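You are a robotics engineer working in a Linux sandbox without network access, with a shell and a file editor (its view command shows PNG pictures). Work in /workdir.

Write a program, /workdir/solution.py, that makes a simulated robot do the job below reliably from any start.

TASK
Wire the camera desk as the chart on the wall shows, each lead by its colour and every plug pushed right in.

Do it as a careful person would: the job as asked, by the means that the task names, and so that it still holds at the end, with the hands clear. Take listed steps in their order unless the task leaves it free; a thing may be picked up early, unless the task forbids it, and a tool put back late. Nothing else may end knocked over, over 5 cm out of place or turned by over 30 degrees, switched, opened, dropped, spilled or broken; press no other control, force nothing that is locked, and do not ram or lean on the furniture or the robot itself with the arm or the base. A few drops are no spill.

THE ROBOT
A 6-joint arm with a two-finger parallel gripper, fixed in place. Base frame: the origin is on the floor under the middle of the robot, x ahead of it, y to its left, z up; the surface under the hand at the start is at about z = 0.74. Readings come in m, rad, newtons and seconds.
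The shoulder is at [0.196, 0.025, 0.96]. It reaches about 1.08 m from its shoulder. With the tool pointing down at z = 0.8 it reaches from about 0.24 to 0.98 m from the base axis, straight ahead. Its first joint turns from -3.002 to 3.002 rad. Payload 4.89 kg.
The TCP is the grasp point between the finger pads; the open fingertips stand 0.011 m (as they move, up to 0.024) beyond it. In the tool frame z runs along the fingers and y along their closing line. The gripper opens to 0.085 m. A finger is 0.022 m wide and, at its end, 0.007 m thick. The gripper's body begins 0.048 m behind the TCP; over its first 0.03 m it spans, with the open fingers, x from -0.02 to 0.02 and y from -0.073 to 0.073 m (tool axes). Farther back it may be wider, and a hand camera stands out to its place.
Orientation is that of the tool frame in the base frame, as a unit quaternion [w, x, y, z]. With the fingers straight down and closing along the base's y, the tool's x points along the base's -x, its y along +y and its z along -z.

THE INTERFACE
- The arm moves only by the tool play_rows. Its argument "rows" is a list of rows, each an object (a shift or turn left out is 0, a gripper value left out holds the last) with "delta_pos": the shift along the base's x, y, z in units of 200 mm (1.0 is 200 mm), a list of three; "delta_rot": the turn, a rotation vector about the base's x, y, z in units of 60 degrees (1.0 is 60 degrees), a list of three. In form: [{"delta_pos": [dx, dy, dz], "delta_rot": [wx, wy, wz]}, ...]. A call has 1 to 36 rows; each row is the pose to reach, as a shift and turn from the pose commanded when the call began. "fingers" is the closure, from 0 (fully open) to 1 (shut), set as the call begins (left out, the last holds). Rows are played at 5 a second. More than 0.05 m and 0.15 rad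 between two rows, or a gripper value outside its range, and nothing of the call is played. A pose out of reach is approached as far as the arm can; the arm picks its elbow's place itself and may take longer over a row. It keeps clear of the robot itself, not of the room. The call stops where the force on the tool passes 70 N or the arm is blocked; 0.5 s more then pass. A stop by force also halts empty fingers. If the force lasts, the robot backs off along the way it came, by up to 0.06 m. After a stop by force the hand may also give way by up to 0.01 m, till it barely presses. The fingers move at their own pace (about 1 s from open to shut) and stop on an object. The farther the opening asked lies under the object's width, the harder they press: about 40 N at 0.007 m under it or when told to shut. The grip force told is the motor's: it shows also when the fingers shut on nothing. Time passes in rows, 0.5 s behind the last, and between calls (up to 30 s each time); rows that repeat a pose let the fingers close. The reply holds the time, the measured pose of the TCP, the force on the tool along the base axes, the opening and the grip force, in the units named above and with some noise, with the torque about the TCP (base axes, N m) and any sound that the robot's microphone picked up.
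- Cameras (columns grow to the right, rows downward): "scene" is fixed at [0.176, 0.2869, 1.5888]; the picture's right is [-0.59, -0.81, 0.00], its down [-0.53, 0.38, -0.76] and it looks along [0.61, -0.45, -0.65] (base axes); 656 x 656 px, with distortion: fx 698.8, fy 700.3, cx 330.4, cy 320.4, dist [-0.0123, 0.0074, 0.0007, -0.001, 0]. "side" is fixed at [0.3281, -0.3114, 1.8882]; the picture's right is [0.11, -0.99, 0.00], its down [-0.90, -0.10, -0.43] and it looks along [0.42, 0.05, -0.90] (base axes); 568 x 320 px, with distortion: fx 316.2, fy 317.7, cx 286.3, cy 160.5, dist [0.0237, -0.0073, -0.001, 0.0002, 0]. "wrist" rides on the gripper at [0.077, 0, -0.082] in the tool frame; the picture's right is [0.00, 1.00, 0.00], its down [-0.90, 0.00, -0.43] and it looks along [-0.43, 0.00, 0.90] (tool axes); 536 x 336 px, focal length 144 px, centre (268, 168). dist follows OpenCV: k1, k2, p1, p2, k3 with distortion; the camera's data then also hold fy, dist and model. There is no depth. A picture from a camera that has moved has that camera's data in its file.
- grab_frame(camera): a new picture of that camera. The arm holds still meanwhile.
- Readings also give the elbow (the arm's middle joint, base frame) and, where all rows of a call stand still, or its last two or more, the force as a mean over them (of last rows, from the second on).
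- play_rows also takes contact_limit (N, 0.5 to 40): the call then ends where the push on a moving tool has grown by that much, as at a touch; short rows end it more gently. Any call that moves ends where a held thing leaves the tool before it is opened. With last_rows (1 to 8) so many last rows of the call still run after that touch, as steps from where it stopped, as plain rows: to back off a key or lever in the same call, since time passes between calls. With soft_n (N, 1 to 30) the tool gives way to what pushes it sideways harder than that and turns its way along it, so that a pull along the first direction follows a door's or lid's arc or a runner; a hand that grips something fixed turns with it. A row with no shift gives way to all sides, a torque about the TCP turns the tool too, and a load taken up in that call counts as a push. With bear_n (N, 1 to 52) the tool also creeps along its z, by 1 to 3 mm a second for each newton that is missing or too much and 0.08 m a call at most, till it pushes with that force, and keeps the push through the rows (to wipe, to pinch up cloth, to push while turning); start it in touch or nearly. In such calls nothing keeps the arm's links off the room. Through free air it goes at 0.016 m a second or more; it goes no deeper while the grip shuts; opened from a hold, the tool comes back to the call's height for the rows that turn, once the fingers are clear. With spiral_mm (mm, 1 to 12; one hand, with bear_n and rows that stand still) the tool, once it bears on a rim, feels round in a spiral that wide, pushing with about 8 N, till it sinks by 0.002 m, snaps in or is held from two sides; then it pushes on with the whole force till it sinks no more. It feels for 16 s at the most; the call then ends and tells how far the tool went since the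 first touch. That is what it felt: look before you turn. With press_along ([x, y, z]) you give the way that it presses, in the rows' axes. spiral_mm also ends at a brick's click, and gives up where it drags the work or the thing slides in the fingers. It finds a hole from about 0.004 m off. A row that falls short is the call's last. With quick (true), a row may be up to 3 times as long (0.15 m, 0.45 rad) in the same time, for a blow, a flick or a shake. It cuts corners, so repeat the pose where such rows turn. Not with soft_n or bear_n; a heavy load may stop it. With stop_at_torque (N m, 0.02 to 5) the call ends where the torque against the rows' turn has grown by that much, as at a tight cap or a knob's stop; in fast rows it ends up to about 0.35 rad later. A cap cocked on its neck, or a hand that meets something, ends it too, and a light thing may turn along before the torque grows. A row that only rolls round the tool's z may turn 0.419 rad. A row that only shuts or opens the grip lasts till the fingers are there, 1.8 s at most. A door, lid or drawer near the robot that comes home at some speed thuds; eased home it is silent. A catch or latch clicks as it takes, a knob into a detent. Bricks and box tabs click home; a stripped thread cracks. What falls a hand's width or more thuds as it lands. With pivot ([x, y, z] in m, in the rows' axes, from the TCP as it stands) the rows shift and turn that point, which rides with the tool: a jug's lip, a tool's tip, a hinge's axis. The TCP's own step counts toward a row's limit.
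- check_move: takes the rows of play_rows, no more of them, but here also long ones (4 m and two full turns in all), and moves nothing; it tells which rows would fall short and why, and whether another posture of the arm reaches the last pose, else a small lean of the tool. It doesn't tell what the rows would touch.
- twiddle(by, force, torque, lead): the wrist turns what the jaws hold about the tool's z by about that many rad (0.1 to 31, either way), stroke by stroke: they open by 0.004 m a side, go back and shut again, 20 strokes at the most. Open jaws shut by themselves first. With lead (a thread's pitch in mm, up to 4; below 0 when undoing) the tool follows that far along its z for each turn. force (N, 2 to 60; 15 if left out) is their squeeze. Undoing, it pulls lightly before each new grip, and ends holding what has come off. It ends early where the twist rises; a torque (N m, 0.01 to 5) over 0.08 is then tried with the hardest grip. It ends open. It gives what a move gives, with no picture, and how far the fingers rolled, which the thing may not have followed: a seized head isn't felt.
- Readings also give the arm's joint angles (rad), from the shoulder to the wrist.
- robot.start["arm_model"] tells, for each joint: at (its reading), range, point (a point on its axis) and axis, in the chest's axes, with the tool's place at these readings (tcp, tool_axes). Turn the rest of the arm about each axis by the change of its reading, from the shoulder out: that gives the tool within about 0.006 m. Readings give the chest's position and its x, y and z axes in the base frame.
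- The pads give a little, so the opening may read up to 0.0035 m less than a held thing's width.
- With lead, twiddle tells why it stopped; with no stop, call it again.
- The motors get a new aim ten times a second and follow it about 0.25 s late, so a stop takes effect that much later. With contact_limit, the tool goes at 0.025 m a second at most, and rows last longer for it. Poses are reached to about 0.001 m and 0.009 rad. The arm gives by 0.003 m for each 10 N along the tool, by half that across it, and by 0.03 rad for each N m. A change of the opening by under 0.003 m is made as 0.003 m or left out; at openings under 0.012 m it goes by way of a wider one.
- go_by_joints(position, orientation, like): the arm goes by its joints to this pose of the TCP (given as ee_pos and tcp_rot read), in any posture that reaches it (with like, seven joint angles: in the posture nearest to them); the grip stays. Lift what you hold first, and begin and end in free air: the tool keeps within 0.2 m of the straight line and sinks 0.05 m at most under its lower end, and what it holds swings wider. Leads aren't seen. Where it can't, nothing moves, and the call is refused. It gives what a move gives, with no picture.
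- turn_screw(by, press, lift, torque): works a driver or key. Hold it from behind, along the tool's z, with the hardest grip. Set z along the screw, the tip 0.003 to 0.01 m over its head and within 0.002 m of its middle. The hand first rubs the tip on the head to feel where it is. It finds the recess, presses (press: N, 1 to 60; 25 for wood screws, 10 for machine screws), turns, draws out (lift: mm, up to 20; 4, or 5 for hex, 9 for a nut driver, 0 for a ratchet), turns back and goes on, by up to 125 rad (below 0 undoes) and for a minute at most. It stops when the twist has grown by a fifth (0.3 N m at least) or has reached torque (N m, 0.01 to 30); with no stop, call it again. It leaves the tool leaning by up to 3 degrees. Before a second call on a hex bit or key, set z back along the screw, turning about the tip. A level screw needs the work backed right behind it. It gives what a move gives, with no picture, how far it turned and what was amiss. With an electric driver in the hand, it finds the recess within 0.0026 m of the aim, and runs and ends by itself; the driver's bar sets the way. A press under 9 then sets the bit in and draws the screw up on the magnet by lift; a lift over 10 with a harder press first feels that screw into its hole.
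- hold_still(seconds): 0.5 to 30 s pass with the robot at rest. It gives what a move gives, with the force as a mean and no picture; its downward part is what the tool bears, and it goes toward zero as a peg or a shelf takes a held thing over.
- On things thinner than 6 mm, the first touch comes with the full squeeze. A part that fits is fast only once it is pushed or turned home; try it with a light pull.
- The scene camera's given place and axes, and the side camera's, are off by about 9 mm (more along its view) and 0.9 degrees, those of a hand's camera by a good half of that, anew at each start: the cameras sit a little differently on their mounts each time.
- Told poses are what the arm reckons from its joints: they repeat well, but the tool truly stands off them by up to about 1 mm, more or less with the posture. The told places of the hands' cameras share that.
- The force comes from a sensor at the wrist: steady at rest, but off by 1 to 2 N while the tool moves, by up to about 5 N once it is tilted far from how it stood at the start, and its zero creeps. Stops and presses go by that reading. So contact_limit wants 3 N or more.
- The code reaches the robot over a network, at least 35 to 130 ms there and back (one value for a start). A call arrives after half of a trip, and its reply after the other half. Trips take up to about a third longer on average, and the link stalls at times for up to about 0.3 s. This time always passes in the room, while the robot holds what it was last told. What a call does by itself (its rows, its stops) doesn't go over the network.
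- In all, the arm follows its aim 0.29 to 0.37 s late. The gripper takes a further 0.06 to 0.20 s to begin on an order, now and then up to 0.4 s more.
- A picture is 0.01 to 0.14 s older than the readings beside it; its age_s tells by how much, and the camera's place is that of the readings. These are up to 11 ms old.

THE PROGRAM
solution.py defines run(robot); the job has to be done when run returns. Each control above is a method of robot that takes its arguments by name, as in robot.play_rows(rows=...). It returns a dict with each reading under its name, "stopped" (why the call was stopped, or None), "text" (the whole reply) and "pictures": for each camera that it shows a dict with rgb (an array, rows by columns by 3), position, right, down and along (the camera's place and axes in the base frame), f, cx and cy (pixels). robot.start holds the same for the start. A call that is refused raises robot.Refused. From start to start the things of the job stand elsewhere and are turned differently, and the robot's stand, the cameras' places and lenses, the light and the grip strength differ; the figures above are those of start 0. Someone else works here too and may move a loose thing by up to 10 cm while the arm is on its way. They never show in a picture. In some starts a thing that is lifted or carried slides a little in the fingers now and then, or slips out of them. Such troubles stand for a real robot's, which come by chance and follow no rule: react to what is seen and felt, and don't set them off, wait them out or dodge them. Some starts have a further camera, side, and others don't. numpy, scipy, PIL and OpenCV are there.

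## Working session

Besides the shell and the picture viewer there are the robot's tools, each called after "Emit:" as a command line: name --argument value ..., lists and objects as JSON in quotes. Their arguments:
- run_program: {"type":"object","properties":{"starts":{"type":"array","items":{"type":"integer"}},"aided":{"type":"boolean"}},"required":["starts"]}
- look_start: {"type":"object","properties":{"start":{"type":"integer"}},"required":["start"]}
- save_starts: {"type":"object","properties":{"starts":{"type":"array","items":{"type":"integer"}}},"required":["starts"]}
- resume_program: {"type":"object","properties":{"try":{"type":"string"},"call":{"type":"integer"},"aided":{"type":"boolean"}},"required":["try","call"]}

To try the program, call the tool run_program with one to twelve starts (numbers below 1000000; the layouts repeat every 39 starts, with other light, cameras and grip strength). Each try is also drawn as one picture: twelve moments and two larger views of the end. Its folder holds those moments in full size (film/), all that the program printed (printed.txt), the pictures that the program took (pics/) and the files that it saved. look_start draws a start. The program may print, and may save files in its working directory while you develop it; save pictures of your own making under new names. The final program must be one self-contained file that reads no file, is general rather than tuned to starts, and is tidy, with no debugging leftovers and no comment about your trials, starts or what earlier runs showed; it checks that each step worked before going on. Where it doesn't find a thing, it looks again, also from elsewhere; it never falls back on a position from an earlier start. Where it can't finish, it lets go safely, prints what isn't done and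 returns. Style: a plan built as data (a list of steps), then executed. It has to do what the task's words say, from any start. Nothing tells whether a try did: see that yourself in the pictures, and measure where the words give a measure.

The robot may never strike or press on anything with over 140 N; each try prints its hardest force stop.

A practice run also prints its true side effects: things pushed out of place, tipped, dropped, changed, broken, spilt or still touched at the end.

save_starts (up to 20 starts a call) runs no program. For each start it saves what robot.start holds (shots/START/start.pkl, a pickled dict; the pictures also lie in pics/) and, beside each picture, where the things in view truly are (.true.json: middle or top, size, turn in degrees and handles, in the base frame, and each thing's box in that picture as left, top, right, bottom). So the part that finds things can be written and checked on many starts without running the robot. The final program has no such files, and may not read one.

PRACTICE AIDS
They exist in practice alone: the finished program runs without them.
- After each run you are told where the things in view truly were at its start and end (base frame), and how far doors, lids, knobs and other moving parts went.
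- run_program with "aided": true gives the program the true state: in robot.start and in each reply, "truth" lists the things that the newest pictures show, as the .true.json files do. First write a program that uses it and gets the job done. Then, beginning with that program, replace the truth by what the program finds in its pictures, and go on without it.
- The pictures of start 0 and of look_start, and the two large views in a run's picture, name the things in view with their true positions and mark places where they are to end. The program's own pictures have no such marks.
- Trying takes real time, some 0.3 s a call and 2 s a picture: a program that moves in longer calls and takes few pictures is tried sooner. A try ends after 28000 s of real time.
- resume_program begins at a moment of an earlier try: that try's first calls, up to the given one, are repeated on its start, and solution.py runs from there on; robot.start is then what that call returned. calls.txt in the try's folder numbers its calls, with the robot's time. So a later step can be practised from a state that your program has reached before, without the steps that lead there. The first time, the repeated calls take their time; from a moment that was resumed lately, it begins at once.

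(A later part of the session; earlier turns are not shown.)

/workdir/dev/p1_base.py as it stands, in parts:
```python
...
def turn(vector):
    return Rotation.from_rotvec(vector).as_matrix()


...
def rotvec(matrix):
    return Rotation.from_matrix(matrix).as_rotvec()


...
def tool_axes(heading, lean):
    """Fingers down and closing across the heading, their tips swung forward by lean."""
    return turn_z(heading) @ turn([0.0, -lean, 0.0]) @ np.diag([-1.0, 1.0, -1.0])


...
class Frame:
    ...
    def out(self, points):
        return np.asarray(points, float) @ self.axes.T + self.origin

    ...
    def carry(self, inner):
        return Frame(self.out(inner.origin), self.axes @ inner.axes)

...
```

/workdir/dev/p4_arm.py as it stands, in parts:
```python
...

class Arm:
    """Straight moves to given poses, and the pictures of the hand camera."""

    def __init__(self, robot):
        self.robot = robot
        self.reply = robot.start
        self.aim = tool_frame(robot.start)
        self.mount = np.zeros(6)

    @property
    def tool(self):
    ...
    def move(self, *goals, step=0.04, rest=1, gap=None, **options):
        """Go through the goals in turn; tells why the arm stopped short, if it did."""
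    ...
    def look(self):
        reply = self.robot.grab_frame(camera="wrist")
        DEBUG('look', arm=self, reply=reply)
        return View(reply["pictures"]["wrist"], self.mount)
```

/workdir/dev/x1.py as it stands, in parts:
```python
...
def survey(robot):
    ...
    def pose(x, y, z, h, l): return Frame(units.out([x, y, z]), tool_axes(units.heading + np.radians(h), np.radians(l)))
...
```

Emit:
run_program --starts '[0]' --aided true

```text
start 0: the program ran to its end; ended at 392 s after 320 calls; force stops 0; side effects: none; picture: runs/006_start0/film.png
truly, at the start (base frame, m): red lead middle [0.597, -0.014, 0.743]; red plug middle [0.705, 0.028, 0.747], turned -88.0 degrees; red plug middle [0.708, -0.047, 0.747], turned -88.0 degrees; blue lead middle [0.627, -0.17, 0.743]; blue plug middle [0.737, -0.133, 0.747], turned -90.0 degrees; blue plug middle [0.736, -0.208, 0.747], turned -90.0 degrees; yellow lead middle [0.616, -0.328, 0.743]; yellow plug middle [0.717, -0.27, 0.747], turned -79.0 degrees; yellow plug middle [0.731, -0.343, 0.747], turned -79.0 degrees; green lead middle [0.665, -0.377, 0.748]; green plug middle [0.788, -0.41, 0.747], turned -123.0 degrees; green plug middle [0.748, -0.473, 0.747], turned -123.0 degrees; purple lead middle [0.67, -0.574, 0.743]; purple plug middle [0.781, -0.539, 0.747], turned -91.0 degrees; purple plug middle [0.779, -0.614, 0.747], turned -91.0 degrees
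truly, at the end (base frame, m): red lead middle [0.686, 0.012, 0.753]; red plug middle [0.825, 0.015, 0.78], turned -90.0 degrees; red plug middle [0.744, -0.074, 0.747], turned -118.0 degrees; blue lead middle [0.627, -0.17, 0.743]; blue plug middle [0.737, -0.133, 0.747], turned -90.0 degrees; blue plug middle [0.736, -0.208, 0.747], turned -90.0 degrees; yellow lead middle [0.616, -0.328, 0.743]; yellow plug middle [0.717, -0.27, 0.747], turned -79.0 degrees; yellow plug middle [0.732, -0.343, 0.747], turned -79.0 degrees; green lead middle [0.684, -0.354, 0.759]; green plug middle [0.836, -0.323, 0.78], turned -90.0 degrees; green plug middle [0.748, -0.474, 0.747], turned -128.0 degrees; purple lead middle [0.698, -0.618, 0.753]; purple plug middle [0.784, -0.543, 0.747], turned -75.0 degrees; purple plug middle [0.825, -0.65, 0.78], turned -90.0 degrees
```

```bash
cd /workdir; grep -E "^(=====|TRY|STEP|SEEN)" runs/006_start0/debug.txt | tr -s ' ' | cut -c1-200
```

```text
===== red OVERHEAD out
TRY 0 0 [-3.6 0. -0.2] -> [ 2.2 -0.4 0.1] [-4.4 0.2 0.4] None
TRY 0 0.5 [-2.6 -0.2 1.1] -> [ 2.1 -0.2 0.2] [-5.2 0.6 -0.1] None
TRY 0 -0.5 [-2.7 -0.2 0.1] -> [ 2.1 -0.3 0.2] [-5.5 0.3 0.9] None
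TRY 0 1 [-2.9 -0.1 1. ] -> [ 2.5 -0.2 0.3] [-5.5 0.9 -1.7] None
TRY 0 -1 [-3.3 -0.2 -1.1] -> [0. 0. 0.1] [ 0. -0.3 1. ] stopped
TRY 0.5 0 [-3.2 0. -0.9] -> [-0.6 0.6 -1.4] [ 0.2 -0.1 -0.3] stopped
TRY -0.5 0 [-2.6 -1.1 -0. ] -> [ 2.3 -0.7 0.2] [-6.2 -0.5 0.3] None
TRY 1 0 [-2.7 0.8 0.8] -> [2.3 0. 0.4] [-6.5 -1.8 0.5] None
TRY -1 0 [-2.5 -0.7 0.2] -> [ 2.2 -1. 0.3] [-6.5 0.4 0.7] None
TRY 0 1.5 [-2.4 -0.1 1.8] -> [ 2.4 -0.3 0.6] [-6.7 -0.2 -1.9] None
TRY 0 -1.5 [-2.5 -0.1 -0.5] -> [-0.1 0. -0. ] [-0.5 -0.3 2.5] stopped
TRY 1.5 0 [-3.2 1.1 -0.7] -> [ 0.4 1. -0.8] [-1.1 0.5 -0.3] stopped
TRY -1.5 0 [-2.5 -1.4 0.1] -> [ 2.5 -0.8 0.4] [-6.9 0.8 1.3] None
TRY 0 2.5 [-3.1 -0.1 1.8] -> [2.1 0. 0.9] [-5.7 0.7 -1.6] None
TRY 0 -2.5 [-2.6 0.6 -2.9] -> [ 0.3 0.3 -2.5] [-1.3 0.3 -0.3] stopped
STEP -1 [-1.4 0. -0.1] [0.0, -0.4, -0.1] [0.04, 0.01, 0.0] False
STEP 0 [-0.2 0.4 0.1] [-0.8, -1.0, 1.5] [0.09, -0.01, 0.01] False
STEP 1 [ 0.5 -0.2 0.2] [-1.1, 0.3, 0.9] [0.05, 0.03, 0.03] False
STEP 2 [ 0.9 -0.2 0.2] [-3.1, -0.7, 1.9] [0.04, 0.02, -0.01] False
STEP 3 [ 1.9 -0.2 0.5] [-4.9, -0.7, 2.0] [0.07, 0.05, 0.01] False
STEP 4 [ 2.5 -0.4 0.6] [-6.2, -0.6, 2.3] [0.08, 0.04, 0.01] False
STEP 5 [ 3.4 -0.2 0.3] [-7.6, -0.3, 2.9] [-0.03, 0.11, -0.04] False
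STEP 6 [ 3.8 -0.2 0.4] [-9.5, -0.7, 3.2] [0.01, 0.08, -0.03] False
STEP 7 [ 4.3 -0.1 0.6] [-11.2, 0.0, 3.9] [0.04, 0.15, 0.01] False
STEP 8 [ 4.5 -0.2 0.7] [-12.0, 0.0, 3.5] [0.06, 0.15, 0.03] False
STEP 9 [ 5.3 -0.2 0.8] [-14.8, -0.2, 4.2] [0.03, 0.21, 0.02] False
STEP 10 [ 7.6 -0.2 0.4] [-9.1, -0.2, 2.8] [-0.01, 0.07, -0.01] False
STEP 11 [ 8.7 -0.5 0.5] [-9.3, 0.1, 3.1] [0.05, 0.12, 0.03] True
STEP 12 [ 9. -0.5 0.5] [-10.3, -0.7, 3.0] [0.01, 0.13, -0.01] False
STEP 13 [ 9.1 -0.4 0.6] [-15.5, -1.0, 4.1] [-0.01, 0.18, -0.02] False
STEP 14 [ 9.2 -0.5 0.6] [-18.2, 0.2, 4.6] [-0.01, 0.2, 0.0] False
STEP 15 [ 9.3 -0.5 0.8] [-22.3, -0.3, 5.1] [-0.01, 0.27, -0.02] False
STEP 16 [ 9.3 -0.5 0.8] [-22.5, -0.4, 4.9] [0.0, 0.23, -0.01] False
STEP 17 [ 9.3 -0.4 0.9] [-27.0, -0.8, 6.1] [-0.03, 0.25, -0.02] False
STEP 18 [ 9.4 -0.5 1. ] [-29.0, -0.1, 6.5] [0.03, 0.34, 0.01] False
SEEN [{'name': 'red plug', 'centre': [0.825, 0.015, 0.781], 'size': [0.021, 0.014, 0.051], 'yaw': -90.0, 'tilt': 88, 'foot_top_z': [0.773, 0.788]}, {'name': 'red plug', 'centre': [0.744, -0.074, 0.747
SEEN [([0.825, 0.015, 0.78], -90.0, 89), ([0.744, -0.074, 0.747], -118.0, 90)] [0.84198264 0.01498194 0.7800469 ]
===== green switcher MIC
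TRY 0 0 [-3. -0.4 -0.6] -> [ 8. -0.3 -0.3] [-0.1 -1. 0.1] None
TRY 0 0.5 [-2.6 -0.5 0.3] -> [ 7.8 -0.3 -0.1] [-0.7 -1.5 -0.2] None
TRY 0 -0.5 [-2.8 0.2 -1. ] -> [ 7.6 -0.3 -0.6] [-0.1 -1. 0.5] None
TRY 0 1 [-3.1 -0.5 0.8] -> [ 7.7 -0.3 0.7] [-0.7 -1.5 -0.1] None
TRY 0 -1 [-3.3 -0.2 -1.4] -> [ 8. -0.3 -1.1] [-1.3 -1.7 0.4] None
TRY 0.5 0 [-3.3 0.2 -0.4] -> [ 7.5 0.2 -0.8] [-1.5 -2.4 0.4] None
TRY -0.5 0 [-2.7 -0.3 -0.2] -> [ 7.3 -0.6 -0.6] [-0.5 -0.3 0. ] None
TRY 1 0 [-2.9 0.3 -0.4] -> [ 7.3 0.2 -0.4] [-1.2 -2.5 -0.2] None
TRY -1 0 [-3.1 -1.1 -0.7] -> [ 7.8 -0.9 -0.4] [-0.7 0.6 0.4] None
TRY 0 1.5 [-3. 0.4 1.7] -> [ 8.1 -0.2 0.9] [ 0. -0.7 0.2] None
TRY 0 -1.5 [-3.1 0.1 -2.1] -> [ 0.2 0. -1.8] [-0.5 -0.2 -0.1] stopped
TRY 1.5 0 [-3.3 1.1 0. ] -> [7.5 0.2 0.4] [-1.4 -4.1 0.1] None
TRY -1.5 0 [-3.2 -1.1 0.2] -> [ 7.7 -1. -0.2] [-1.1 1.4 0.2] None
TRY 0 2.5 [-2.9 0. 2.6] -> [ 7.9 -0.3 2.2] [-1.8 -1.1 -1.4] None
TRY 0 -2.5 [-3. 0. -2.5] -> [-0.4 0. -3.1] [-0.8 -0.6 -0.3] stopped
STEP -1 [-1.1 0.1 0.6] [-0.2, -0.8, 0.3] [0.09, 0.01, 0.02] False
STEP 1 [ 0.9 -0.4 0.7] [-2.0, -0.6, 0.6] [0.08, 0.04, 0.04] False
STEP 3 [ 3.7 -0.2 1.4] [-0.3, -2.7, 2.0] [0.03, -0.01, -0.06] False
STEP 5 [ 4.7 -0.2 0.6] [-0.9, -2.0, 1.5] [0.03, -0.03, -0.05] False
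STEP 7 [ 7.2 -0.3 0.8] [-0.6, -1.9, 0.8] [0.03, 0.03, -0.05] False
STEP 9 [ 8.6 -0.2 0.8] [-1.3, -1.6, 1.2] [-0.02, 0.03, -0.07] False
STEP 11 [10.5 -0.4 1. ] [-4.3, -1.9, 0.5] [0.07, 0.08, -0.01] False
STEP 13 [11.5 -0.4 1. ] [-7.0, -1.2, 0.4] [0.07, 0.14, 0.02] False
STEP 15 [14.4 -0.6 1.2] [-5.4, -1.6, -0.1] [0.04, 0.06, -0.03] False
STEP 17 [16. -0.7 0.7] [-4.4, -1.1, 0.1] [0.0, 0.09, -0.02] False
STEP 19 [17.2 -0.8 0.7] [-9.2, -0.5, 1.3] [0.02, 0.09, 0.01] False
STEP 21 [18.2 -0.8 0.5] [-10.4, -0.5, 1.2] [-0.02, 0.08, -0.02] False
STEP 23 [19.3 -0.7 0.4] [-13.4, 0.0, 1.7] [-0.03, 0.15, 0.0] False
STEP 25 [22.4 -0.8 0.2] [-9.3, -1.6, 0.5] [0.07, 0.1, -0.01] False
STEP 27 [24.5 -0.8 0.3] [-8.9, -1.1, 1.3] [0.03, 0.15, -0.03] False
STEP 29 [26.1 -0.8 0.3] [-8.8, -1.3, -0.5] [0.03, 0.24, -0.02] False
STEP 31 [29.1 -0.6 0.2] [-9.0, -1.6, 0.1] [0.04, 0.2, -0.04] True
STEP 33 [29.7 -0.6 0. ] [-12.1, -0.5, 0.7] [0.0, 0.26, -0.03] False
STEP 35 [29.9 -0.6 0.2] [-17.6, -1.1, 0.3] [0.05, 0.35, -0.05] False
STEP 37 [30.1 -0.7 0.1] [-24.2, 0.1, 2.8] [0.04, 0.47, -0.03] False
STEP 39 [30.2 -0.6 0.1] [-28.8, 0.2, 1.6] [0.03, 0.56, -0.03] False
SEEN [{'name': 'green plug', 'centre': [0.836, -0.323, 0.78], 'size': [0.014, 0.014, 0.072], 'yaw': -90.0, 'tilt': 90, 'foot_top_z': [0.773, 0.788]}, {'name': 'green plug', 'centre': [0.748, -0.474, 0
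SEEN [([0.836, -0.323, 0.78], -90.0, 90), ([0.748, -0.474, 0.747], -128.0, 90)] [ 0.84187069 -0.32256385 0.77995912]
===== purple RECORDER in
TRY 0 0 [-2.2 0.3 0.5] -> [ 2.5 -0.4 0.2] [-4.6 0.1 -0.3] None
TRY 0 0.5 [-2.9 0.6 1.1] -> [ 2.3 -0.1 0.8] [-5. -0.2 -1.4] None
TRY 0 -0.5 [-2.9 0.2 0.1] -> [ 2.6 -0.5 0.5] [-6.3 0.4 -0.1] None
TRY 0 1 [-2.7 0.4 1.1] -> [ 2.3 -0.4 1. ] [-6.1 0.7 -2.1] None
TRY 0 -1 [-2.2 0.1 -0.5] -> [-0.3 0.4 -0.3] [ 0.2 -0.2 -0.2] stopped
TRY 0.5 0 [-2.7 0.2 -0.2] -> [ 2.3 -0.3 0.5] [-5.1 -0.1 1.1] None
TRY -0.5 0 [-3.1 -0.6 -0.3] -> [ 1.8 -0.8 0.6] [-5.8 0.8 0.4] None
TRY 1 0 [-2.8 0.4 0.1] -> [2.3 0. 0.5] [-5.1 0.1 1.6] None
TRY -1 0 [-2.9 -1.2 -0.2] -> [ 1. -1.3 0.8] [-0.3 0.4 0. ] stopped
TRY 0 1.5 [-2.8 -0.3 0.9] -> [ 2.6 -0.5 0.9] [-6. -0.1 0.2] None
TRY 0 -1.5 [-2.8 0.3 -2.1] -> [ 0.5 -0.4 -1.7] [-1.1 -0.2 -0.4] stopped
TRY 1.5 0 [-3. 1.5 -0.4] -> [0.5 1.3 0.6] [-0.2 -0.9 1.6] stopped
TRY -1.5 0 [-2.7 -2. -1.3] -> [ 1. -1.3 -1. ] [-0.5 -0.1 0. ] stopped
TRY 0 2.5 [-2.8 0.2 2.5] -> [ 2.3 -0.3 1.6] [-4.1 1.1 -1.1] None
TRY 0 -2.5 [-2.5 -0.1 -2.7] -> [ 0.5 -0.2 -2.3] [-0.7 -0.3 0.2] stopped
STEP -1 [-1.3 0.1 -0.7] [-0.1, -0.5, 0.7] [0.03, 0.08, 0.02] False
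STEP 0 [-0.2 0.3 -0.9] [-0.3, -0.7, 0.5] [0.03, 0.04, 0.05] False
STEP 1 [ 0.9 -0.3 -0.6] [0.1, -0.7, 0.6] [0.06, 0.1, 0.07] False
STEP 2 [ 1.3 -0.3 0.1] [-2.8, -0.3, 1.2] [0.04, 0.05, 0.03] False
STEP 3 [ 1.3 -0.3 0.1] [-2.9, -1.0, 1.4] [0.1, 0.05, 0.09] False
STEP 4 [ 2.2 -0.7 0.1] [-5.2, 0.1, 1.7] [0.07, 0.05, 0.06] False
STEP 5 [ 2.3 -0.8 0.2] [-7.8, 0.8, 2.0] [0.1, 0.08, 0.13] False
STEP 6 [ 2.7 -0.6 0.2] [-10.3, 2.0, 2.6] [0.05, 0.13, 0.12] False
STEP 7 [ 3.7 -0.6 0.3] [-9.2, 0.9, 3.2] [0.06, 0.06, 0.13] False
STEP 8 [ 4. -0.6 0.3] [-11.1, 1.7, 3.3] [0.05, 0.06, 0.12] False
STEP 9 [ 4.4 -0.8 0.2] [-13.7, 3.9, 3.3] [0.1, 0.12, 0.21] False
STEP 10 [ 4.8 -0.7 0.2] [-15.0, 3.3, 3.2] [0.07, 0.12, 0.15] False
STEP 11 [ 5.3 -0.8 0.5] [-15.7, 3.5, 3.4] [0.11, 0.18, 0.17] False
STEP 12 [ 5.4 -0.9 0.6] [-18.3, 5.0, 3.7] [0.15, 0.18, 0.25] False
STEP 13 [ 9.4 -0.9 0.3] [-11.9, 2.6, 2.8] [0.13, 0.08, 0.17] True
STEP 14 [ 9.4 -1. 0.4] [-15.0, 4.7, 3.1] [0.13, 0.12, 0.19] False
STEP 15 [ 9.4 -1. 0.4] [-15.9, 3.5, 2.9] [0.14, 0.1, 0.15] False
STEP 16 [ 9.5 -1. 0.5] [-20.0, 4.7, 3.1] [0.15, 0.16, 0.14] False
STEP 17 [ 9.6 -1.1 0.5] [-22.9, 6.8, 2.9] [0.2, 0.21, 0.21] False
STEP 18 [ 9.6 -1.1 0.6] [-26.9, 8.0, 3.3] [0.21, 0.26, 0.24] False
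STEP 19 [ 9.6 -1.1 0.6] [-27.2, 8.2, 3.0] [0.19, 0.22, 0.2] False
STEP 20 [ 9.7 -1.1 0.7] [-30.4, 9.0, 3.8] [0.2, 0.37, 0.23] False
SEEN [{'name': 'purple plug', 'centre': [0.784, -0.543, 0.747], 'size': [0.021, 0.014, 0.051], 'yaw': -75.0, 'tilt': 90, 'foot_top_z': [0.74, 0.754]}, {'name': 'purple plug', 'centre': [0.825, -0.651,
SEEN [([0.784, -0.543, 0.747], -75.0, 90), ([0.825, -0.65, 0.78], -90.0, 90)] [ 0.84156218 -0.65012312 0.78002628]
```

```bash
cd /workdir/dev; python3 - <<'E'
s=open('p4_arm.py').read()
s=s.replace('''class Arm:
''','''class Linkage:
    """The arm's joints, to tell whether a pose is within easy reach."""

    def __init__(self, start):
        model = start["arm_model"]
        self.rest, self.points, self.axes = (np.array(model[key]) for key in ("at", "point", "axis"))
        self.chest = Frame(np.array(start["chest position"]), np.array(start["chest axes"]).T)
        self.tool = Frame(np.array(model["tcp"]), np.array(model["tool_axes"]).T)

    def reaches(self, pose, bend=0.4):
        """Whether the tool gets there with the elbow still bent by that much."""
        angles = self.rest.copy()
        for _ in range(40):
            link, points, axes = self.chest, [], []
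            for point, axis, angle in zip(self.points, self.axes, angles - self.rest):
                points.append(link.out(point))
                axes.append(link.axes @ axis)
                swing = turn(axis * angle)
                link = link.carry(Frame(point - swing @ point, swing))
            tool = link.carry(self.tool)
            miss = np.r_[pose.origin - tool.origin, rotvec(pose.axes @ tool.axes.T)]
            if np.linalg.norm(miss) < 1e-4:
                return bend < angles[3] < 2.7
            jacobian = np.c_[np.cross(axes, tool.origin - np.array(points)), axes].T
            change = jacobian.T @ np.linalg.solve(jacobian @ jacobian.T + 1e-4 * np.eye(6), miss)
            angles += change * min(1.0, 0.3 / abs(change).max())
        return False


class Arm:
''')
s=s.replace('''        self.mount = np.zeros(6)
''','''        self.mount = np.zeros(6)
        self.reaches = Linkage(robot.start).reaches
''')
open('p4_arm.py','w').write(s)
E
cat > x2.py <<'E'
def run(robot):
    arm, units, ports = survey(robot)
    import pickle; pickle.dump((units.origin, units.axes, ports, arm.mount), open('rack.pkl', 'wb'))
    zig = [(-0.19, 0.22, 14), (-0.30, 0.24, 16), (-0.15, 0.24, 6), (-0.25, 0.22, 18)]
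    for k, y in enumerate(np.arange(-0.42, 0.41, 0.09)):
        x, z, lean = zig[k % 4]
        R = tool_axes(units.heading, np.radians(lean))
        p = Frame(units.out([x, y, z]) - R @ [0.077, 0, -0.082], R)
        while not arm.reaches(p, 0.3): p.origin[:2] *= 0.98
        arm.move(p); arm.look()
E
cat p1_base.py p2_survey.py p4_arm.py dbg.py x1.py x2.py > ../solution.py
```

```text
(no output)
```

Emit:
run_program --starts '[2,7,8,11,22,26,27,30]' --aided true

```text
start 2: the program ran to its end; ended at 48 s after 46 calls; force stops 0; side effects: none; picture: runs/007_start2/film.png
truly, at the start (base frame, m): red lead middle [0.63, -0.074, 0.743]; red plug middle [0.719, 0.0, 0.747], turned -69.0 degrees; red plug middle [0.746, -0.07, 0.747], turned -69.0 degrees; blue lead middle [0.618, -0.204, 0.745]; blue plug middle [0.711, -0.13, 0.747], turned -70.0 degrees; blue plug middle [0.731, -0.204, 0.748], turned -70.0 degrees; yellow lead middle [0.646, -0.305, 0.744]; yellow plug middle [0.753, -0.269, 0.747], turned -91.0 degrees; yellow plug middle [0.758, -0.345, 0.747], turned -92.0 degrees; green lead middle [0.625, -0.349, 0.746]; green plug middle [0.746, -0.308, 0.747], turned -87.0 degrees; green plug middle [0.745, -0.383, 0.747], turned -89.0 degrees; purple lead middle [0.603, -0.54, 0.743]; purple plug middle [0.718, -0.552, 0.747], turned -115.0 degrees; purple plug middle [0.687, -0.62, 0.747], turned -115.0 degrees
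truly, at the end (base frame, m): red lead middle [0.63, -0.074, 0.743]; red plug middle [0.719, 0.0, 0.747], turned -69.0 degrees; red plug middle [0.746, -0.07, 0.747], turned -69.0 degrees; blue lead middle [0.618, -0.204, 0.745]; blue plug middle [0.711, -0.13, 0.747], turned -70.0 degrees; blue plug middle [0.731, -0.204, 0.748], turned -70.0 degrees; yellow lead middle [0.646, -0.305, 0.744]; yellow plug middle [0.753, -0.269, 0.747], turned -91.0 degrees; yellow plug middle [0.758, -0.345, 0.747], turned -92.0 degrees; green lead middle [0.625, -0.349, 0.746]; green plug middle [0.746, -0.308, 0.747], turned -87.0 degrees; green plug middle [0.745, -0.383, 0.747], turned -89.0 degrees; purple lead middle [0.603, -0.54, 0.743]; purple plug middle [0.718, -0.552, 0.747], turned -115.0 degrees; purple plug middle [0.687, -0.62, 0.747], turned -115.0 degrees

start 7: the program ran to its end; ended at 50 s after 46 calls; force stops 0; side effects: none; picture: runs/007_start7/film.png
truly, at the start (base frame, m): red lead middle [0.51, -0.041, 0.743]; red plug middle [0.624, -0.019, 0.747], turned -98.0 degrees; red plug middle [0.613, -0.093, 0.747], turned -98.0 degrees; blue lead middle [0.612, -0.046, 0.751]; blue plug middle [0.723, -0.008, 0.747], turned -90.0 degrees; blue plug middle [0.723, -0.083, 0.747], turned -90.0 degrees; yellow lead middle [0.642, -0.217, 0.743]; yellow plug middle [0.732, -0.144, 0.747], turned -70.0 degrees; yellow plug middle [0.758, -0.215, 0.747], turned -70.0 degrees; green lead middle [0.625, -0.459, 0.743]; green plug middle [0.725, -0.404, 0.747], turned -64.0 degrees; green plug middle [0.757, -0.471, 0.747], turned -64.0 degrees; purple lead middle [0.511, -0.596, 0.743]; purple plug middle [0.598, -0.519, 0.747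], turned -67.0 degrees; purple plug middle [0.627, -0.588, 0.747], turned -67.0 degrees
truly, at the end (base frame, m): red lead middle [0.51, -0.041, 0.743]; red plug middle [0.624, -0.019, 0.747], turned -98.0 degrees; red plug middle [0.613, -0.093, 0.747], turned -98.0 degrees; blue lead middle [0.612, -0.046, 0.751]; blue plug middle [0.723, -0.008, 0.747], turned -90.0 degrees; blue plug middle [0.723, -0.083, 0.747], turned -90.0 degrees; yellow lead middle [0.642, -0.217, 0.743]; yellow plug middle [0.732, -0.144, 0.747], turned -70.0 degrees; yellow plug middle [0.758, -0.215, 0.747], turned -70.0 degrees; green lead middle [0.625, -0.459, 0.743]; green plug middle [0.725, -0.404, 0.747], turned -64.0 degrees; green plug middle [0.757, -0.471, 0.747], turned -64.0 degrees; purple lead middle [0.511, -0.596, 0.743]; purple plug middle [0.598, -0.519, 0.747], turned -67.0 degrees; purple plug middle [0.627, -0.588, 0.747], turned -67.0 degrees

start 8: the program ran to its end; ended at 52 s after 46 calls; force stops 0; side effects: none; picture: runs/007_start8/film.png
truly, at the start (base frame, m): red lead middle [0.696, 0.025, 0.743]; red plug middle [0.81, 0.046, 0.747], turned -98.0 degrees; red plug middle [0.799, -0.028, 0.747], turned -98.0 degrees; blue lead middle [0.604, -0.127, 0.743]; blue plug middle [0.708, -0.078, 0.747], turned -83.0 degrees; blue plug middle [0.718, -0.153, 0.747], turned -83.0 degrees; yellow lead middle [0.688, -0.166, 0.745]; yellow plug middle [0.803, -0.147, 0.747], turned -100.0 degrees; yellow plug middle [0.79, -0.221, 0.747], turned -100.0 degrees; green lead middle [0.612, -0.366, 0.743]; green plug middle [0.738, -0.372, 0.747], turned -110.0 degrees; green plug middle [0.712, -0.443, 0.747], turned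 -110.0 degrees; purple lead middle [0.532, -0.51, 0.743]; purple plug middle [0.648, -0.498, 0.747], turned -103.0 degrees; purple plug middle [0.631, -0.571, 0.747], turned -103.0 degrees
truly, at the end (base frame, m): red lead middle [0.696, 0.025, 0.743]; red plug middle [0.81, 0.046, 0.747], turned -98.0 degrees; red plug middle [0.799, -0.028, 0.747], turned -98.0 degrees; blue lead middle [0.604, -0.127, 0.743]; blue plug middle [0.708, -0.078, 0.747], turned -83.0 degrees; blue plug middle [0.718, -0.153, 0.747], turned -83.0 degrees; yellow lead middle [0.688, -0.166, 0.745]; yellow plug middle [0.803, -0.147, 0.747], turned -100.0 degrees; yellow plug middle [0.79, -0.221, 0.747], turned -100.0 degrees; green lead middle [0.612, -0.366, 0.743]; green plug middle [0.738, -0.372, 0.747], turned -110.0 degrees; green plug middle [0.712, -0.443, 0.747], turned -110.0 degrees; purple lead middle [0.532, -0.51, 0.743]; purple plug middle [0.648, -0.498, 0.747], turned -103.0 degrees; purple plug middle [0.631, -0.571, 0.747], turned -103.0 degrees

start 11: the program ran to its end; ended at 49 s after 46 calls; force stops 0; side effects: none; picture: runs/007_start11/film.png
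truly, at the start (base frame, m): red lead middle [0.675, -0.007, 0.743]; red plug middle [0.79, 0.012, 0.747], turned -99.0 degrees; red plug middle [0.778, -0.062, 0.747], turned -99.0 degrees; blue lead middle [0.694, -0.147, 0.743]; blue plug middle [0.809, -0.145, 0.747], turned -108.0 degrees; blue plug middle [0.787, -0.217, 0.747], turned -108.0 degrees; yellow lead middle [0.658, -0.388, 0.745]; yellow plug middle [0.744, -0.31, 0.747], turned -68.0 degrees; yellow plug middle [0.774, -0.379, 0.747], turned -66.0 degrees; green lead middle [0.657, -0.428, 0.745]; green plug middle [0.785, -0.483, 0.747], turned -126.0 degrees; green plug middle [0.72, -0.511, 0.747], turned -117.0 degrees; purple lead middle [0.575, -0.594, 0.743]; purple plug middle [0.686, -0.559, 0.747], turned -91.0 degrees; purple plug middle [0.684, -0.634, 0.747], turned -91.0 degrees
truly, at the end (base frame, m): red lead middle [0.675, -0.007, 0.743]; red plug middle [0.79, 0.012, 0.747], turned -99.0 degrees; red plug middle [0.778, -0.062, 0.747], turned -99.0 degrees; blue lead middle [0.694, -0.147, 0.743]; blue plug middle [0.809, -0.145, 0.747], turned -108.0 degrees; blue plug middle [0.787, -0.217, 0.747], turned -108.0 degrees; yellow lead middle [0.658, -0.388, 0.745]; yellow plug middle [0.744, -0.31, 0.747], turned -68.0 degrees; yellow plug middle [0.774, -0.379, 0.747], turned -66.0 degrees; green lead middle [0.657, -0.428, 0.745]; green plug middle [0.785, -0.483, 0.747], turned -126.0 degrees; green plug middle [0.72, -0.511, 0.747], turned -117.0 degrees; purple lead middle [0.575, -0.594, 0.743]; purple plug middle [0.686, -0.559, 0.747], turned -91.0 degrees; purple plug middle [0.684, -0.634, 0.747], turned -91.0 degrees

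start 22: the program ran to its end; ended at 52 s after 46 calls; force stops 0; side effects: none; picture: runs/007_start22/film.png
truly, at the start (base frame, m): red lead middle [0.054, 0.447, 0.745]; red plug middle [0.005, 0.55, 0.747], turned 7.0 degrees; red plug middle [0.074, 0.563, 0.747], turned 7.0 degrees; blue lead middle [0.088, 0.527, 0.743]; blue plug middle [0.056, 0.638, 0.747], turned -3.0 degrees; blue plug middle [0.131, 0.634, 0.747], turned -3.0 degrees; yellow lead middle [0.302, 0.488, 0.745]; yellow plug middle [0.258, 0.591, 0.747], turned 5.0 degrees; yellow plug middle [0.32, 0.603, 0.747], turned 8.0 degrees; green lead middle [0.358, 0.515, 0.743]; green plug middle [0.405, 0.631, 0.747], turned -40.0 degrees; green plug middle [0.463, 0.584, 0.747], turned -39.0 degrees; purple lead middle [0.674, 0.518, 0.743]; purple plug middle [0.621, 0.621, 0.747], turned 8.0 degrees; purple plug middle [0.696, 0.632, 0.747], turned 8.0 degrees
truly, at the end (base frame, m): red lead middle [0.054, 0.447, 0.745]; red plug middle [0.005, 0.55, 0.747], turned 7.0 degrees; red plug middle [0.074, 0.563, 0.747], turned 7.0 degrees; blue lead middle [0.088, 0.527, 0.743]; blue plug middle [0.056, 0.638, 0.747], turned -3.0 degrees; blue plug middle [0.131, 0.634, 0.747], turned -3.0 degrees; yellow lead middle [0.302, 0.488, 0.745]; yellow plug middle [0.258, 0.591, 0.747], turned 5.0 degrees; yellow plug middle [0.32, 0.603, 0.747], turned 8.0 degrees; green lead middle [0.358, 0.515, 0.743]; green plug middle [0.405, 0.631, 0.747], turned -40.0 degrees; green plug middle [0.463, 0.584, 0.747], turned -39.0 degrees; purple lead middle [0.674, 0.518, 0.743]; purple plug middle [0.621, 0.621, 0.747], turned 8.0 degrees; purple plug middle [0.696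, 0.632, 0.747], turned 8.0 degrees

start 26: the program ran to its end; ended at 47 s after 46 calls; force stops 0; side effects: none; picture: runs/007_start26/film.png
truly, at the start (base frame, m): red lead middle [0.584, 0.01, 0.743]; red plug middle [0.681, 0.074, 0.747], turned -75.0 degrees; red plug middle [0.7, 0.002, 0.747], turned -75.0 degrees; blue lead middle [0.583, -0.156, 0.745]; blue plug middle [0.683, -0.101, 0.747], turned -81.0 degrees; blue plug middle [0.7, -0.175, 0.747], turned -81.0 degrees; yellow lead middle [0.538, -0.23, 0.744]; yellow plug middle [0.655, -0.231, 0.748], turned -110.0 degrees; yellow plug middle [0.625, -0.308, 0.747], turned -113.0 degrees; green lead middle [0.542, -0.451, 0.745]; green plug middle [0.639, -0.37, 0.747], turned -66.0 degrees; green plug middle [0.667, -0.441, 0.747], turned -69.0 degrees; purple lead middle [0.53, -0.539, 0.744]; purple plug middle [0.64, -0.506, 0.748], turned -93.0 degrees; purple plug middle [0.64, -0.587, 0.747], turned -95.0 degrees
truly, at the end (base frame, m): red lead middle [0.584, 0.01, 0.743]; red plug middle [0.681, 0.074, 0.747], turned -75.0 degrees; red plug middle [0.7, 0.002, 0.747], turned -75.0 degrees; blue lead middle [0.583, -0.156, 0.745]; blue plug middle [0.683, -0.101, 0.747], turned -81.0 degrees; blue plug middle [0.7, -0.175, 0.747], turned -81.0 degrees; yellow lead middle [0.538, -0.23, 0.744]; yellow plug middle [0.655, -0.231, 0.748], turned -110.0 degrees; yellow plug middle [0.625, -0.308, 0.747], turned -113.0 degrees; green lead middle [0.542, -0.451, 0.745]; green plug middle [0.639, -0.37, 0.747], turned -66.0 degrees; green plug middle [0.667, -0.441, 0.747], turned -69.0 degrees; purple lead middle [0.53, -0.539, 0.744]; purple plug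 middle [0.64, -0.506, 0.748], turned -93.0 degrees; purple plug middle [0.64, -0.587, 0.747], turned -95.0 degrees

start 27: the program ran to its end; ended at 52 s after 46 calls; force stops 0; side effects: none; picture: runs/007_start27/film.png
truly, at the start (base frame, m): red lead middle [0.677, -0.029, 0.743]; red plug middle [0.754, 0.05, 0.747], turned -65.0 degrees; red plug middle [0.799, -0.015, 0.747], turned -68.0 degrees; blue lead middle [0.684, -0.06, 0.746]; blue plug middle [0.794, -0.071, 0.748], turned -114.0 degrees; blue plug middle [0.777, -0.128, 0.747], turned -108.0 degrees; yellow lead middle [0.617, -0.311, 0.743]; yellow plug middle [0.731, -0.288, 0.747], turned -97.0 degrees; yellow plug middle [0.722, -0.362, 0.747], turned -97.0 degrees; green lead middle [0.64, -0.499, 0.743]; green plug middle [0.755, -0.446, 0.747], turned -83.0 degrees; green plug middle [0.764, -0.52, 0.747], turned -83.0 degrees; purple lead middle [0.609, -0.663, 0.743]; purple plug middle [0.704, -0.596, 0.747], turned -74.0 degrees; purple plug middle [0.725, -0.668, 0.747], turned -74.0 degrees
truly, at the end (base frame, m): red lead middle [0.677, -0.029, 0.743]; red plug middle [0.754, 0.05, 0.747], turned -65.0 degrees; red plug middle [0.799, -0.015, 0.747], turned -68.0 degrees; blue lead middle [0.684, -0.06, 0.746]; blue plug middle [0.794, -0.071, 0.748], turned -114.0 degrees; blue plug middle [0.777, -0.128, 0.747], turned -108.0 degrees; yellow lead middle [0.617, -0.311, 0.743]; yellow plug middle [0.731, -0.288, 0.747], turned -97.0 degrees; yellow plug middle [0.722, -0.362, 0.747], turned -97.0 degrees; green lead middle [0.64, -0.499, 0.743]; green plug middle [0.755, -0.446, 0.747], turned -83.0 degrees; green plug middle [0.764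, -0.52, 0.747], turned -83.0 degrees; purple lead middle [0.609, -0.663, 0.743]; purple plug middle [0.704, -0.596, 0.747], turned -74.0 degrees; purple plug middle [0.725, -0.668, 0.747], turned -74.0 degrees

start 30: the program ran to its end; ended at 51 s after 46 calls; force stops 0; side effects: none; picture: runs/007_start30/film.png
truly, at the start (base frame, m): red lead middle [0.487, -0.091, 0.743]; red plug middle [0.597, -0.056, 0.747], turned -91.0 degrees; red plug middle [0.596, -0.131, 0.747], turned -91.0 degrees; blue lead middle [0.58, -0.242, 0.743]; blue plug middle [0.684, -0.19, 0.747], turned -83.0 degrees; blue plug middle [0.694, -0.264, 0.747], turned -83.0 degrees; yellow lead middle [0.532, -0.342, 0.745]; yellow plug middle [0.641, -0.335, 0.748], turned -105.0 degrees; yellow plug middle [0.637, -0.394, 0.747], turned -100.0 degrees; green lead middle [0.556, -0.446, 0.743]; green plug middle [0.685, -0.47, 0.747], turned -130.0 degrees; green plug middle [0.637, -0.527, 0.747], turned -130.0 degrees; purple lead middle [0.599, -0.643, 0.743]; purple plug middle [0.715, -0.645, 0.747], turned -110.0 degrees; purple plug middle [0.69, -0.715, 0.747], turned -110.0 degrees
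truly, at the end (base frame, m): red lead middle [0.487, -0.091, 0.743]; red plug middle [0.597, -0.056, 0.747], turned -91.0 degrees; red plug middle [0.596, -0.131, 0.747], turned -91.0 degrees; blue lead middle [0.58, -0.242, 0.743]; blue plug middle [0.684, -0.19, 0.747], turned -83.0 degrees; blue plug middle [0.694, -0.264, 0.747], turned -83.0 degrees; yellow lead middle [0.532, -0.342, 0.745]; yellow plug middle [0.641, -0.335, 0.748], turned -105.0 degrees; yellow plug middle [0.637, -0.394, 0.747], turned -100.0 degrees; green lead middle [0.556, -0.446, 0.743]; green plug middle [0.685, -0.47, 0.747], turned -130.0 degrees; green plug middle [0.637, -0.527, 0.747], turned -130.0 degrees; purple lead middle [0.599, -0.643, 0.743]; purple plug middle [0.715, -0.645, 0.747], turned -110.0 degrees; purple plug middle [0.69, -0.715, 0.747], turned -110.0 degrees
```

```bash
cd /workdir; ls; ls dev; ls runs | head -40; cat dev/p1_base.py
```

```text
dev
pics
runs
shots
solution.py
start0
a.png
b.png
ba0.pkl
ba0.py
c.png
dbg.py
geo.py
keys0.py
looks.py
m0.png
m12.png
m18.png
m24.png
m30.png
m36.png
m6.png
mont.py
mont2.py
n0.png
n1.png
n2.png
p1_base.py
p2_survey.py
p4_arm.py
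t1.py
t2.py
t2b.py
x1.py
x2.py
003_start0
004_start0
004_start21
004_start26
005_start0
006_start0
007_start11
007_start2
007_start22
007_start26
007_start27
007_start30
007_start7
007_start8
"""Wire the camera desk as the wall chart shows."""
from dataclasses import dataclass

import cv2
import numpy as np
from scipy.optimize import least_squares
from scipy.spatial.transform import Rotation

DESK_Z = 0.74
UP = np.array([0.0, 0.0, 1.0])

# The row of units, in its own frame: the origin is on the desk under the switcher's middle port,
# x runs into the front panels and y to the left.
KEYS_Z = 0.094
PORT_Z = 0.040
# name: (y, width and height of the opening)
PORTS = {
    "OVERHEAD out": (0.285, 0.015, 0.0055),
    "HOB CAM out": (0.190, 0.015, 0.0055),
    "switcher CAM 1": (0.105, 0.015, 0.0055),
    "switcher CAM 2": (0.0525, 0.015, 0.0055),
    "switcher MONITOR": (0.0, 0.015, 0.0055),
    "switcher MIC": (-0.0525, 0.0066, 0.0066),
    "switcher RECORD": (-0.105, 0.013, 0.0055),
    "MONITOR in": (-0.190, 0.015, 0.0055),
    "COOK MIC out": (-0.285, 0.0066, 0.0066),
    "RECORDER in": (-0.380, 0.013, 0.0055),
}


class Trouble(Exception):
    """A step did not work."""


# ---------------------------------------------------------------- geometry

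def turn(vector):
    return Rotation.from_rotvec(vector).as_matrix()


def turn_z(angle):
    return turn([0.0, 0.0, angle])


def rotvec(matrix):
    return Rotation.from_matrix(matrix).as_rotvec()


def wrap(angle):
    return (angle + np.pi) % (2 * np.pi) - np.pi


def tool_axes(heading, lean):
    """Fingers down and closing across the heading, their tips swung forward by lean."""
    return turn_z(heading) @ turn([0.0, -lean, 0.0]) @ np.diag([-1.0, 1.0, -1.0])


@dataclass
class Frame:
    origin: np.ndarray
    axes: np.ndarray

    @property
    def heading(self):
        return np.arctan2(self.axes[1, 0], self.axes[0, 0])

    def out(self, points):
        return np.asarray(points, float) @ self.axes.T + self.origin

    def into(self, points):
        return (np.asarray(points, float) - self.origin) @ self.axes

    def carry(self, inner):
        return Frame(self.out(inner.origin), self.axes @ inner.axes)

    def relate(self, other):
        return Frame(self.into(other.origin), self.axes.T @ other.axes)


class View:
    """A picture and its camera; mount is a small correction (shift, turn) in the camera's axes."""

    def __init__(self, picture, mount=np.zeros(6)):
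        self.rgb = np.ascontiguousarray(picture["rgb"])
        u, _, vt = np.linalg.svd(np.array([picture[k] for k in ("right", "down", "along")], float).T)
        self.told = Frame(np.array(picture["position"], float), u @ vt)
        self.focal = np.array([picture["f"], picture.get("fy", picture["f"])])
        self.centre = np.array([picture["cx"], picture["cy"]]) - 0.5
        self.dist = picture.get("dist")
        self.free = np.ones(self.rgb.shape[:2], np.uint8)
        self.set_mount(mount)

    def set_mount(self, mount):
        self.camera = self.told.carry(Frame(mount[:3], turn(mount[3:])))

    def project(self, points):
        local = self.camera.into(points)
        flat = local[..., :2] / np.maximum(local[..., 2:], 1e-3)
        if self.dist is not None:
            r2 = np.minimum((flat ** 2).sum(-1, keepdims=True), 2.0)
            flat = flat * (1 + self.dist[0] * r2 + self.dist[1] * r2 ** 2)
        return flat * self.focal + self.centre

    def on_level(self, pixels, z):
        flat = (np.asarray(pixels, float) - self.centre) / self.focal
        rays = np.concatenate([flat, np.ones_like(flat[..., :1])], -1) @ self.camera.axes.T
        return self.camera.origin + rays * ((z - self.camera.origin[2]) / rays[..., 2:])

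    def sample(self, points, image=None, mode=cv2.INTER_LINEAR):
        """The image at a 2-D grid of points, and where they are in sight."""
        pixels = np.clip(self.project(points), -99, 9999).astype(np.float32)
        values = cv2.remap(self.rgb if image is None else image, pixels, None, mode)
        return values, cv2.remap(self.free, pixels, None, cv2.INTER_NEAREST) > 0


def level_grid(xs, ys, z):
    x, y = np.meshgrid(xs, ys, indexing="ij")
    return np.stack([x, y, np.full_like(x, z)], -1)


# ---------------------------------------------------------------- finding the units

def key_pad_pattern(heading, step):
    """The switcher's top with its two rows of keys, and the part of the square that it covers."""
    span = np.arange(-0.14, 0.1401, step / 3)[: 3 * (int(0.28 / step) // 2 * 2 - 1)]
    span = span - span.mean()
    local = level_grid(span, span, 0.0) @ turn_z(heading)
    x, y = local[..., 0], local[..., 1]
    keys = (abs(x) < 0.03) & (abs(y) < 0.12) & (abs(x % 0.03 - 0.015) < 0.011) & (abs(y % 0.03 - 0.015) < 0.011)
    pattern = np.where(keys[..., None], 1.0, 0.15) * np.ones(3)
    pattern[keys & (x > 0) & (y > 0.09)] = (0.45, 0.85, 0.45)
    pattern[keys & (x < 0) & (abs(y - 0.075) < 0.015)] = (0.95, 0.35, 0.3)
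    cover = (x > -0.045) & (x < 0.075) & (abs(y) < 0.132)
    size = (len(span) // 3,) * 2
    pattern = cv2.resize(pattern.astype(np.float32), size, interpolation=cv2.INTER_AREA)
    return cv2.GaussianBlur(pattern, (0, 0), 0.003 / step), cover[1::3, 1::3].astype(np.float32)


def match_key_pad(view, middle, reach, headings, step):
    span = np.arange(-reach - 0.14, reach + 0.14, step)
    grid = level_grid(middle[0] + span, middle[1] + span, DESK_Z + KEYS_Z)
    top = view.sample(grid)[0].astype(np.float32).mean(2)
    best = (-1.0, None)
    for heading in headings:
        pattern, cover = key_pad_pattern(heading, step)
        pattern = pattern.mean(2)
        pattern = (pattern - pattern[cover > 0].mean()) * cover
        product, total, squares = (cv2.matchTemplate(a, b, cv2.TM_CCORR)
                                   for a, b in ((top, pattern), (top, cover), (top * top, cover)))
        spread = np.maximum(squares - total ** 2 / cover.sum(), 100 * cover.sum())
        score = product / np.sqrt(spread * (pattern ** 2).sum())
        i, j = np.unravel_index(score.argmax(), score.shape)
        if score[i, j] > best[0]:
            half = len(cover) // 2
            best = (score[i, j], Frame(grid[i + half, j + half], turn_z(heading)))
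    return best


def find_units(view):
    """The frame of the row of units from the switcher's keys, and how well they match (0 to 1)."""
    _, pad = match_key_pad(view, (0.0, 0.0), 1.15, np.radians(np.arange(0, 360, 6)), 0.006)
    facing = pad.heading if pad.axes[:, 0] @ pad.origin > 0 else pad.heading + np.pi
    score, pad = match_key_pad(view, pad.origin, 0.03, facing + np.radians(np.arange(-7, 7.1, 0.5)), 0.002)
    return Frame(pad.out([-0.047, 0.0, -KEYS_Z]), pad.axes), score
```

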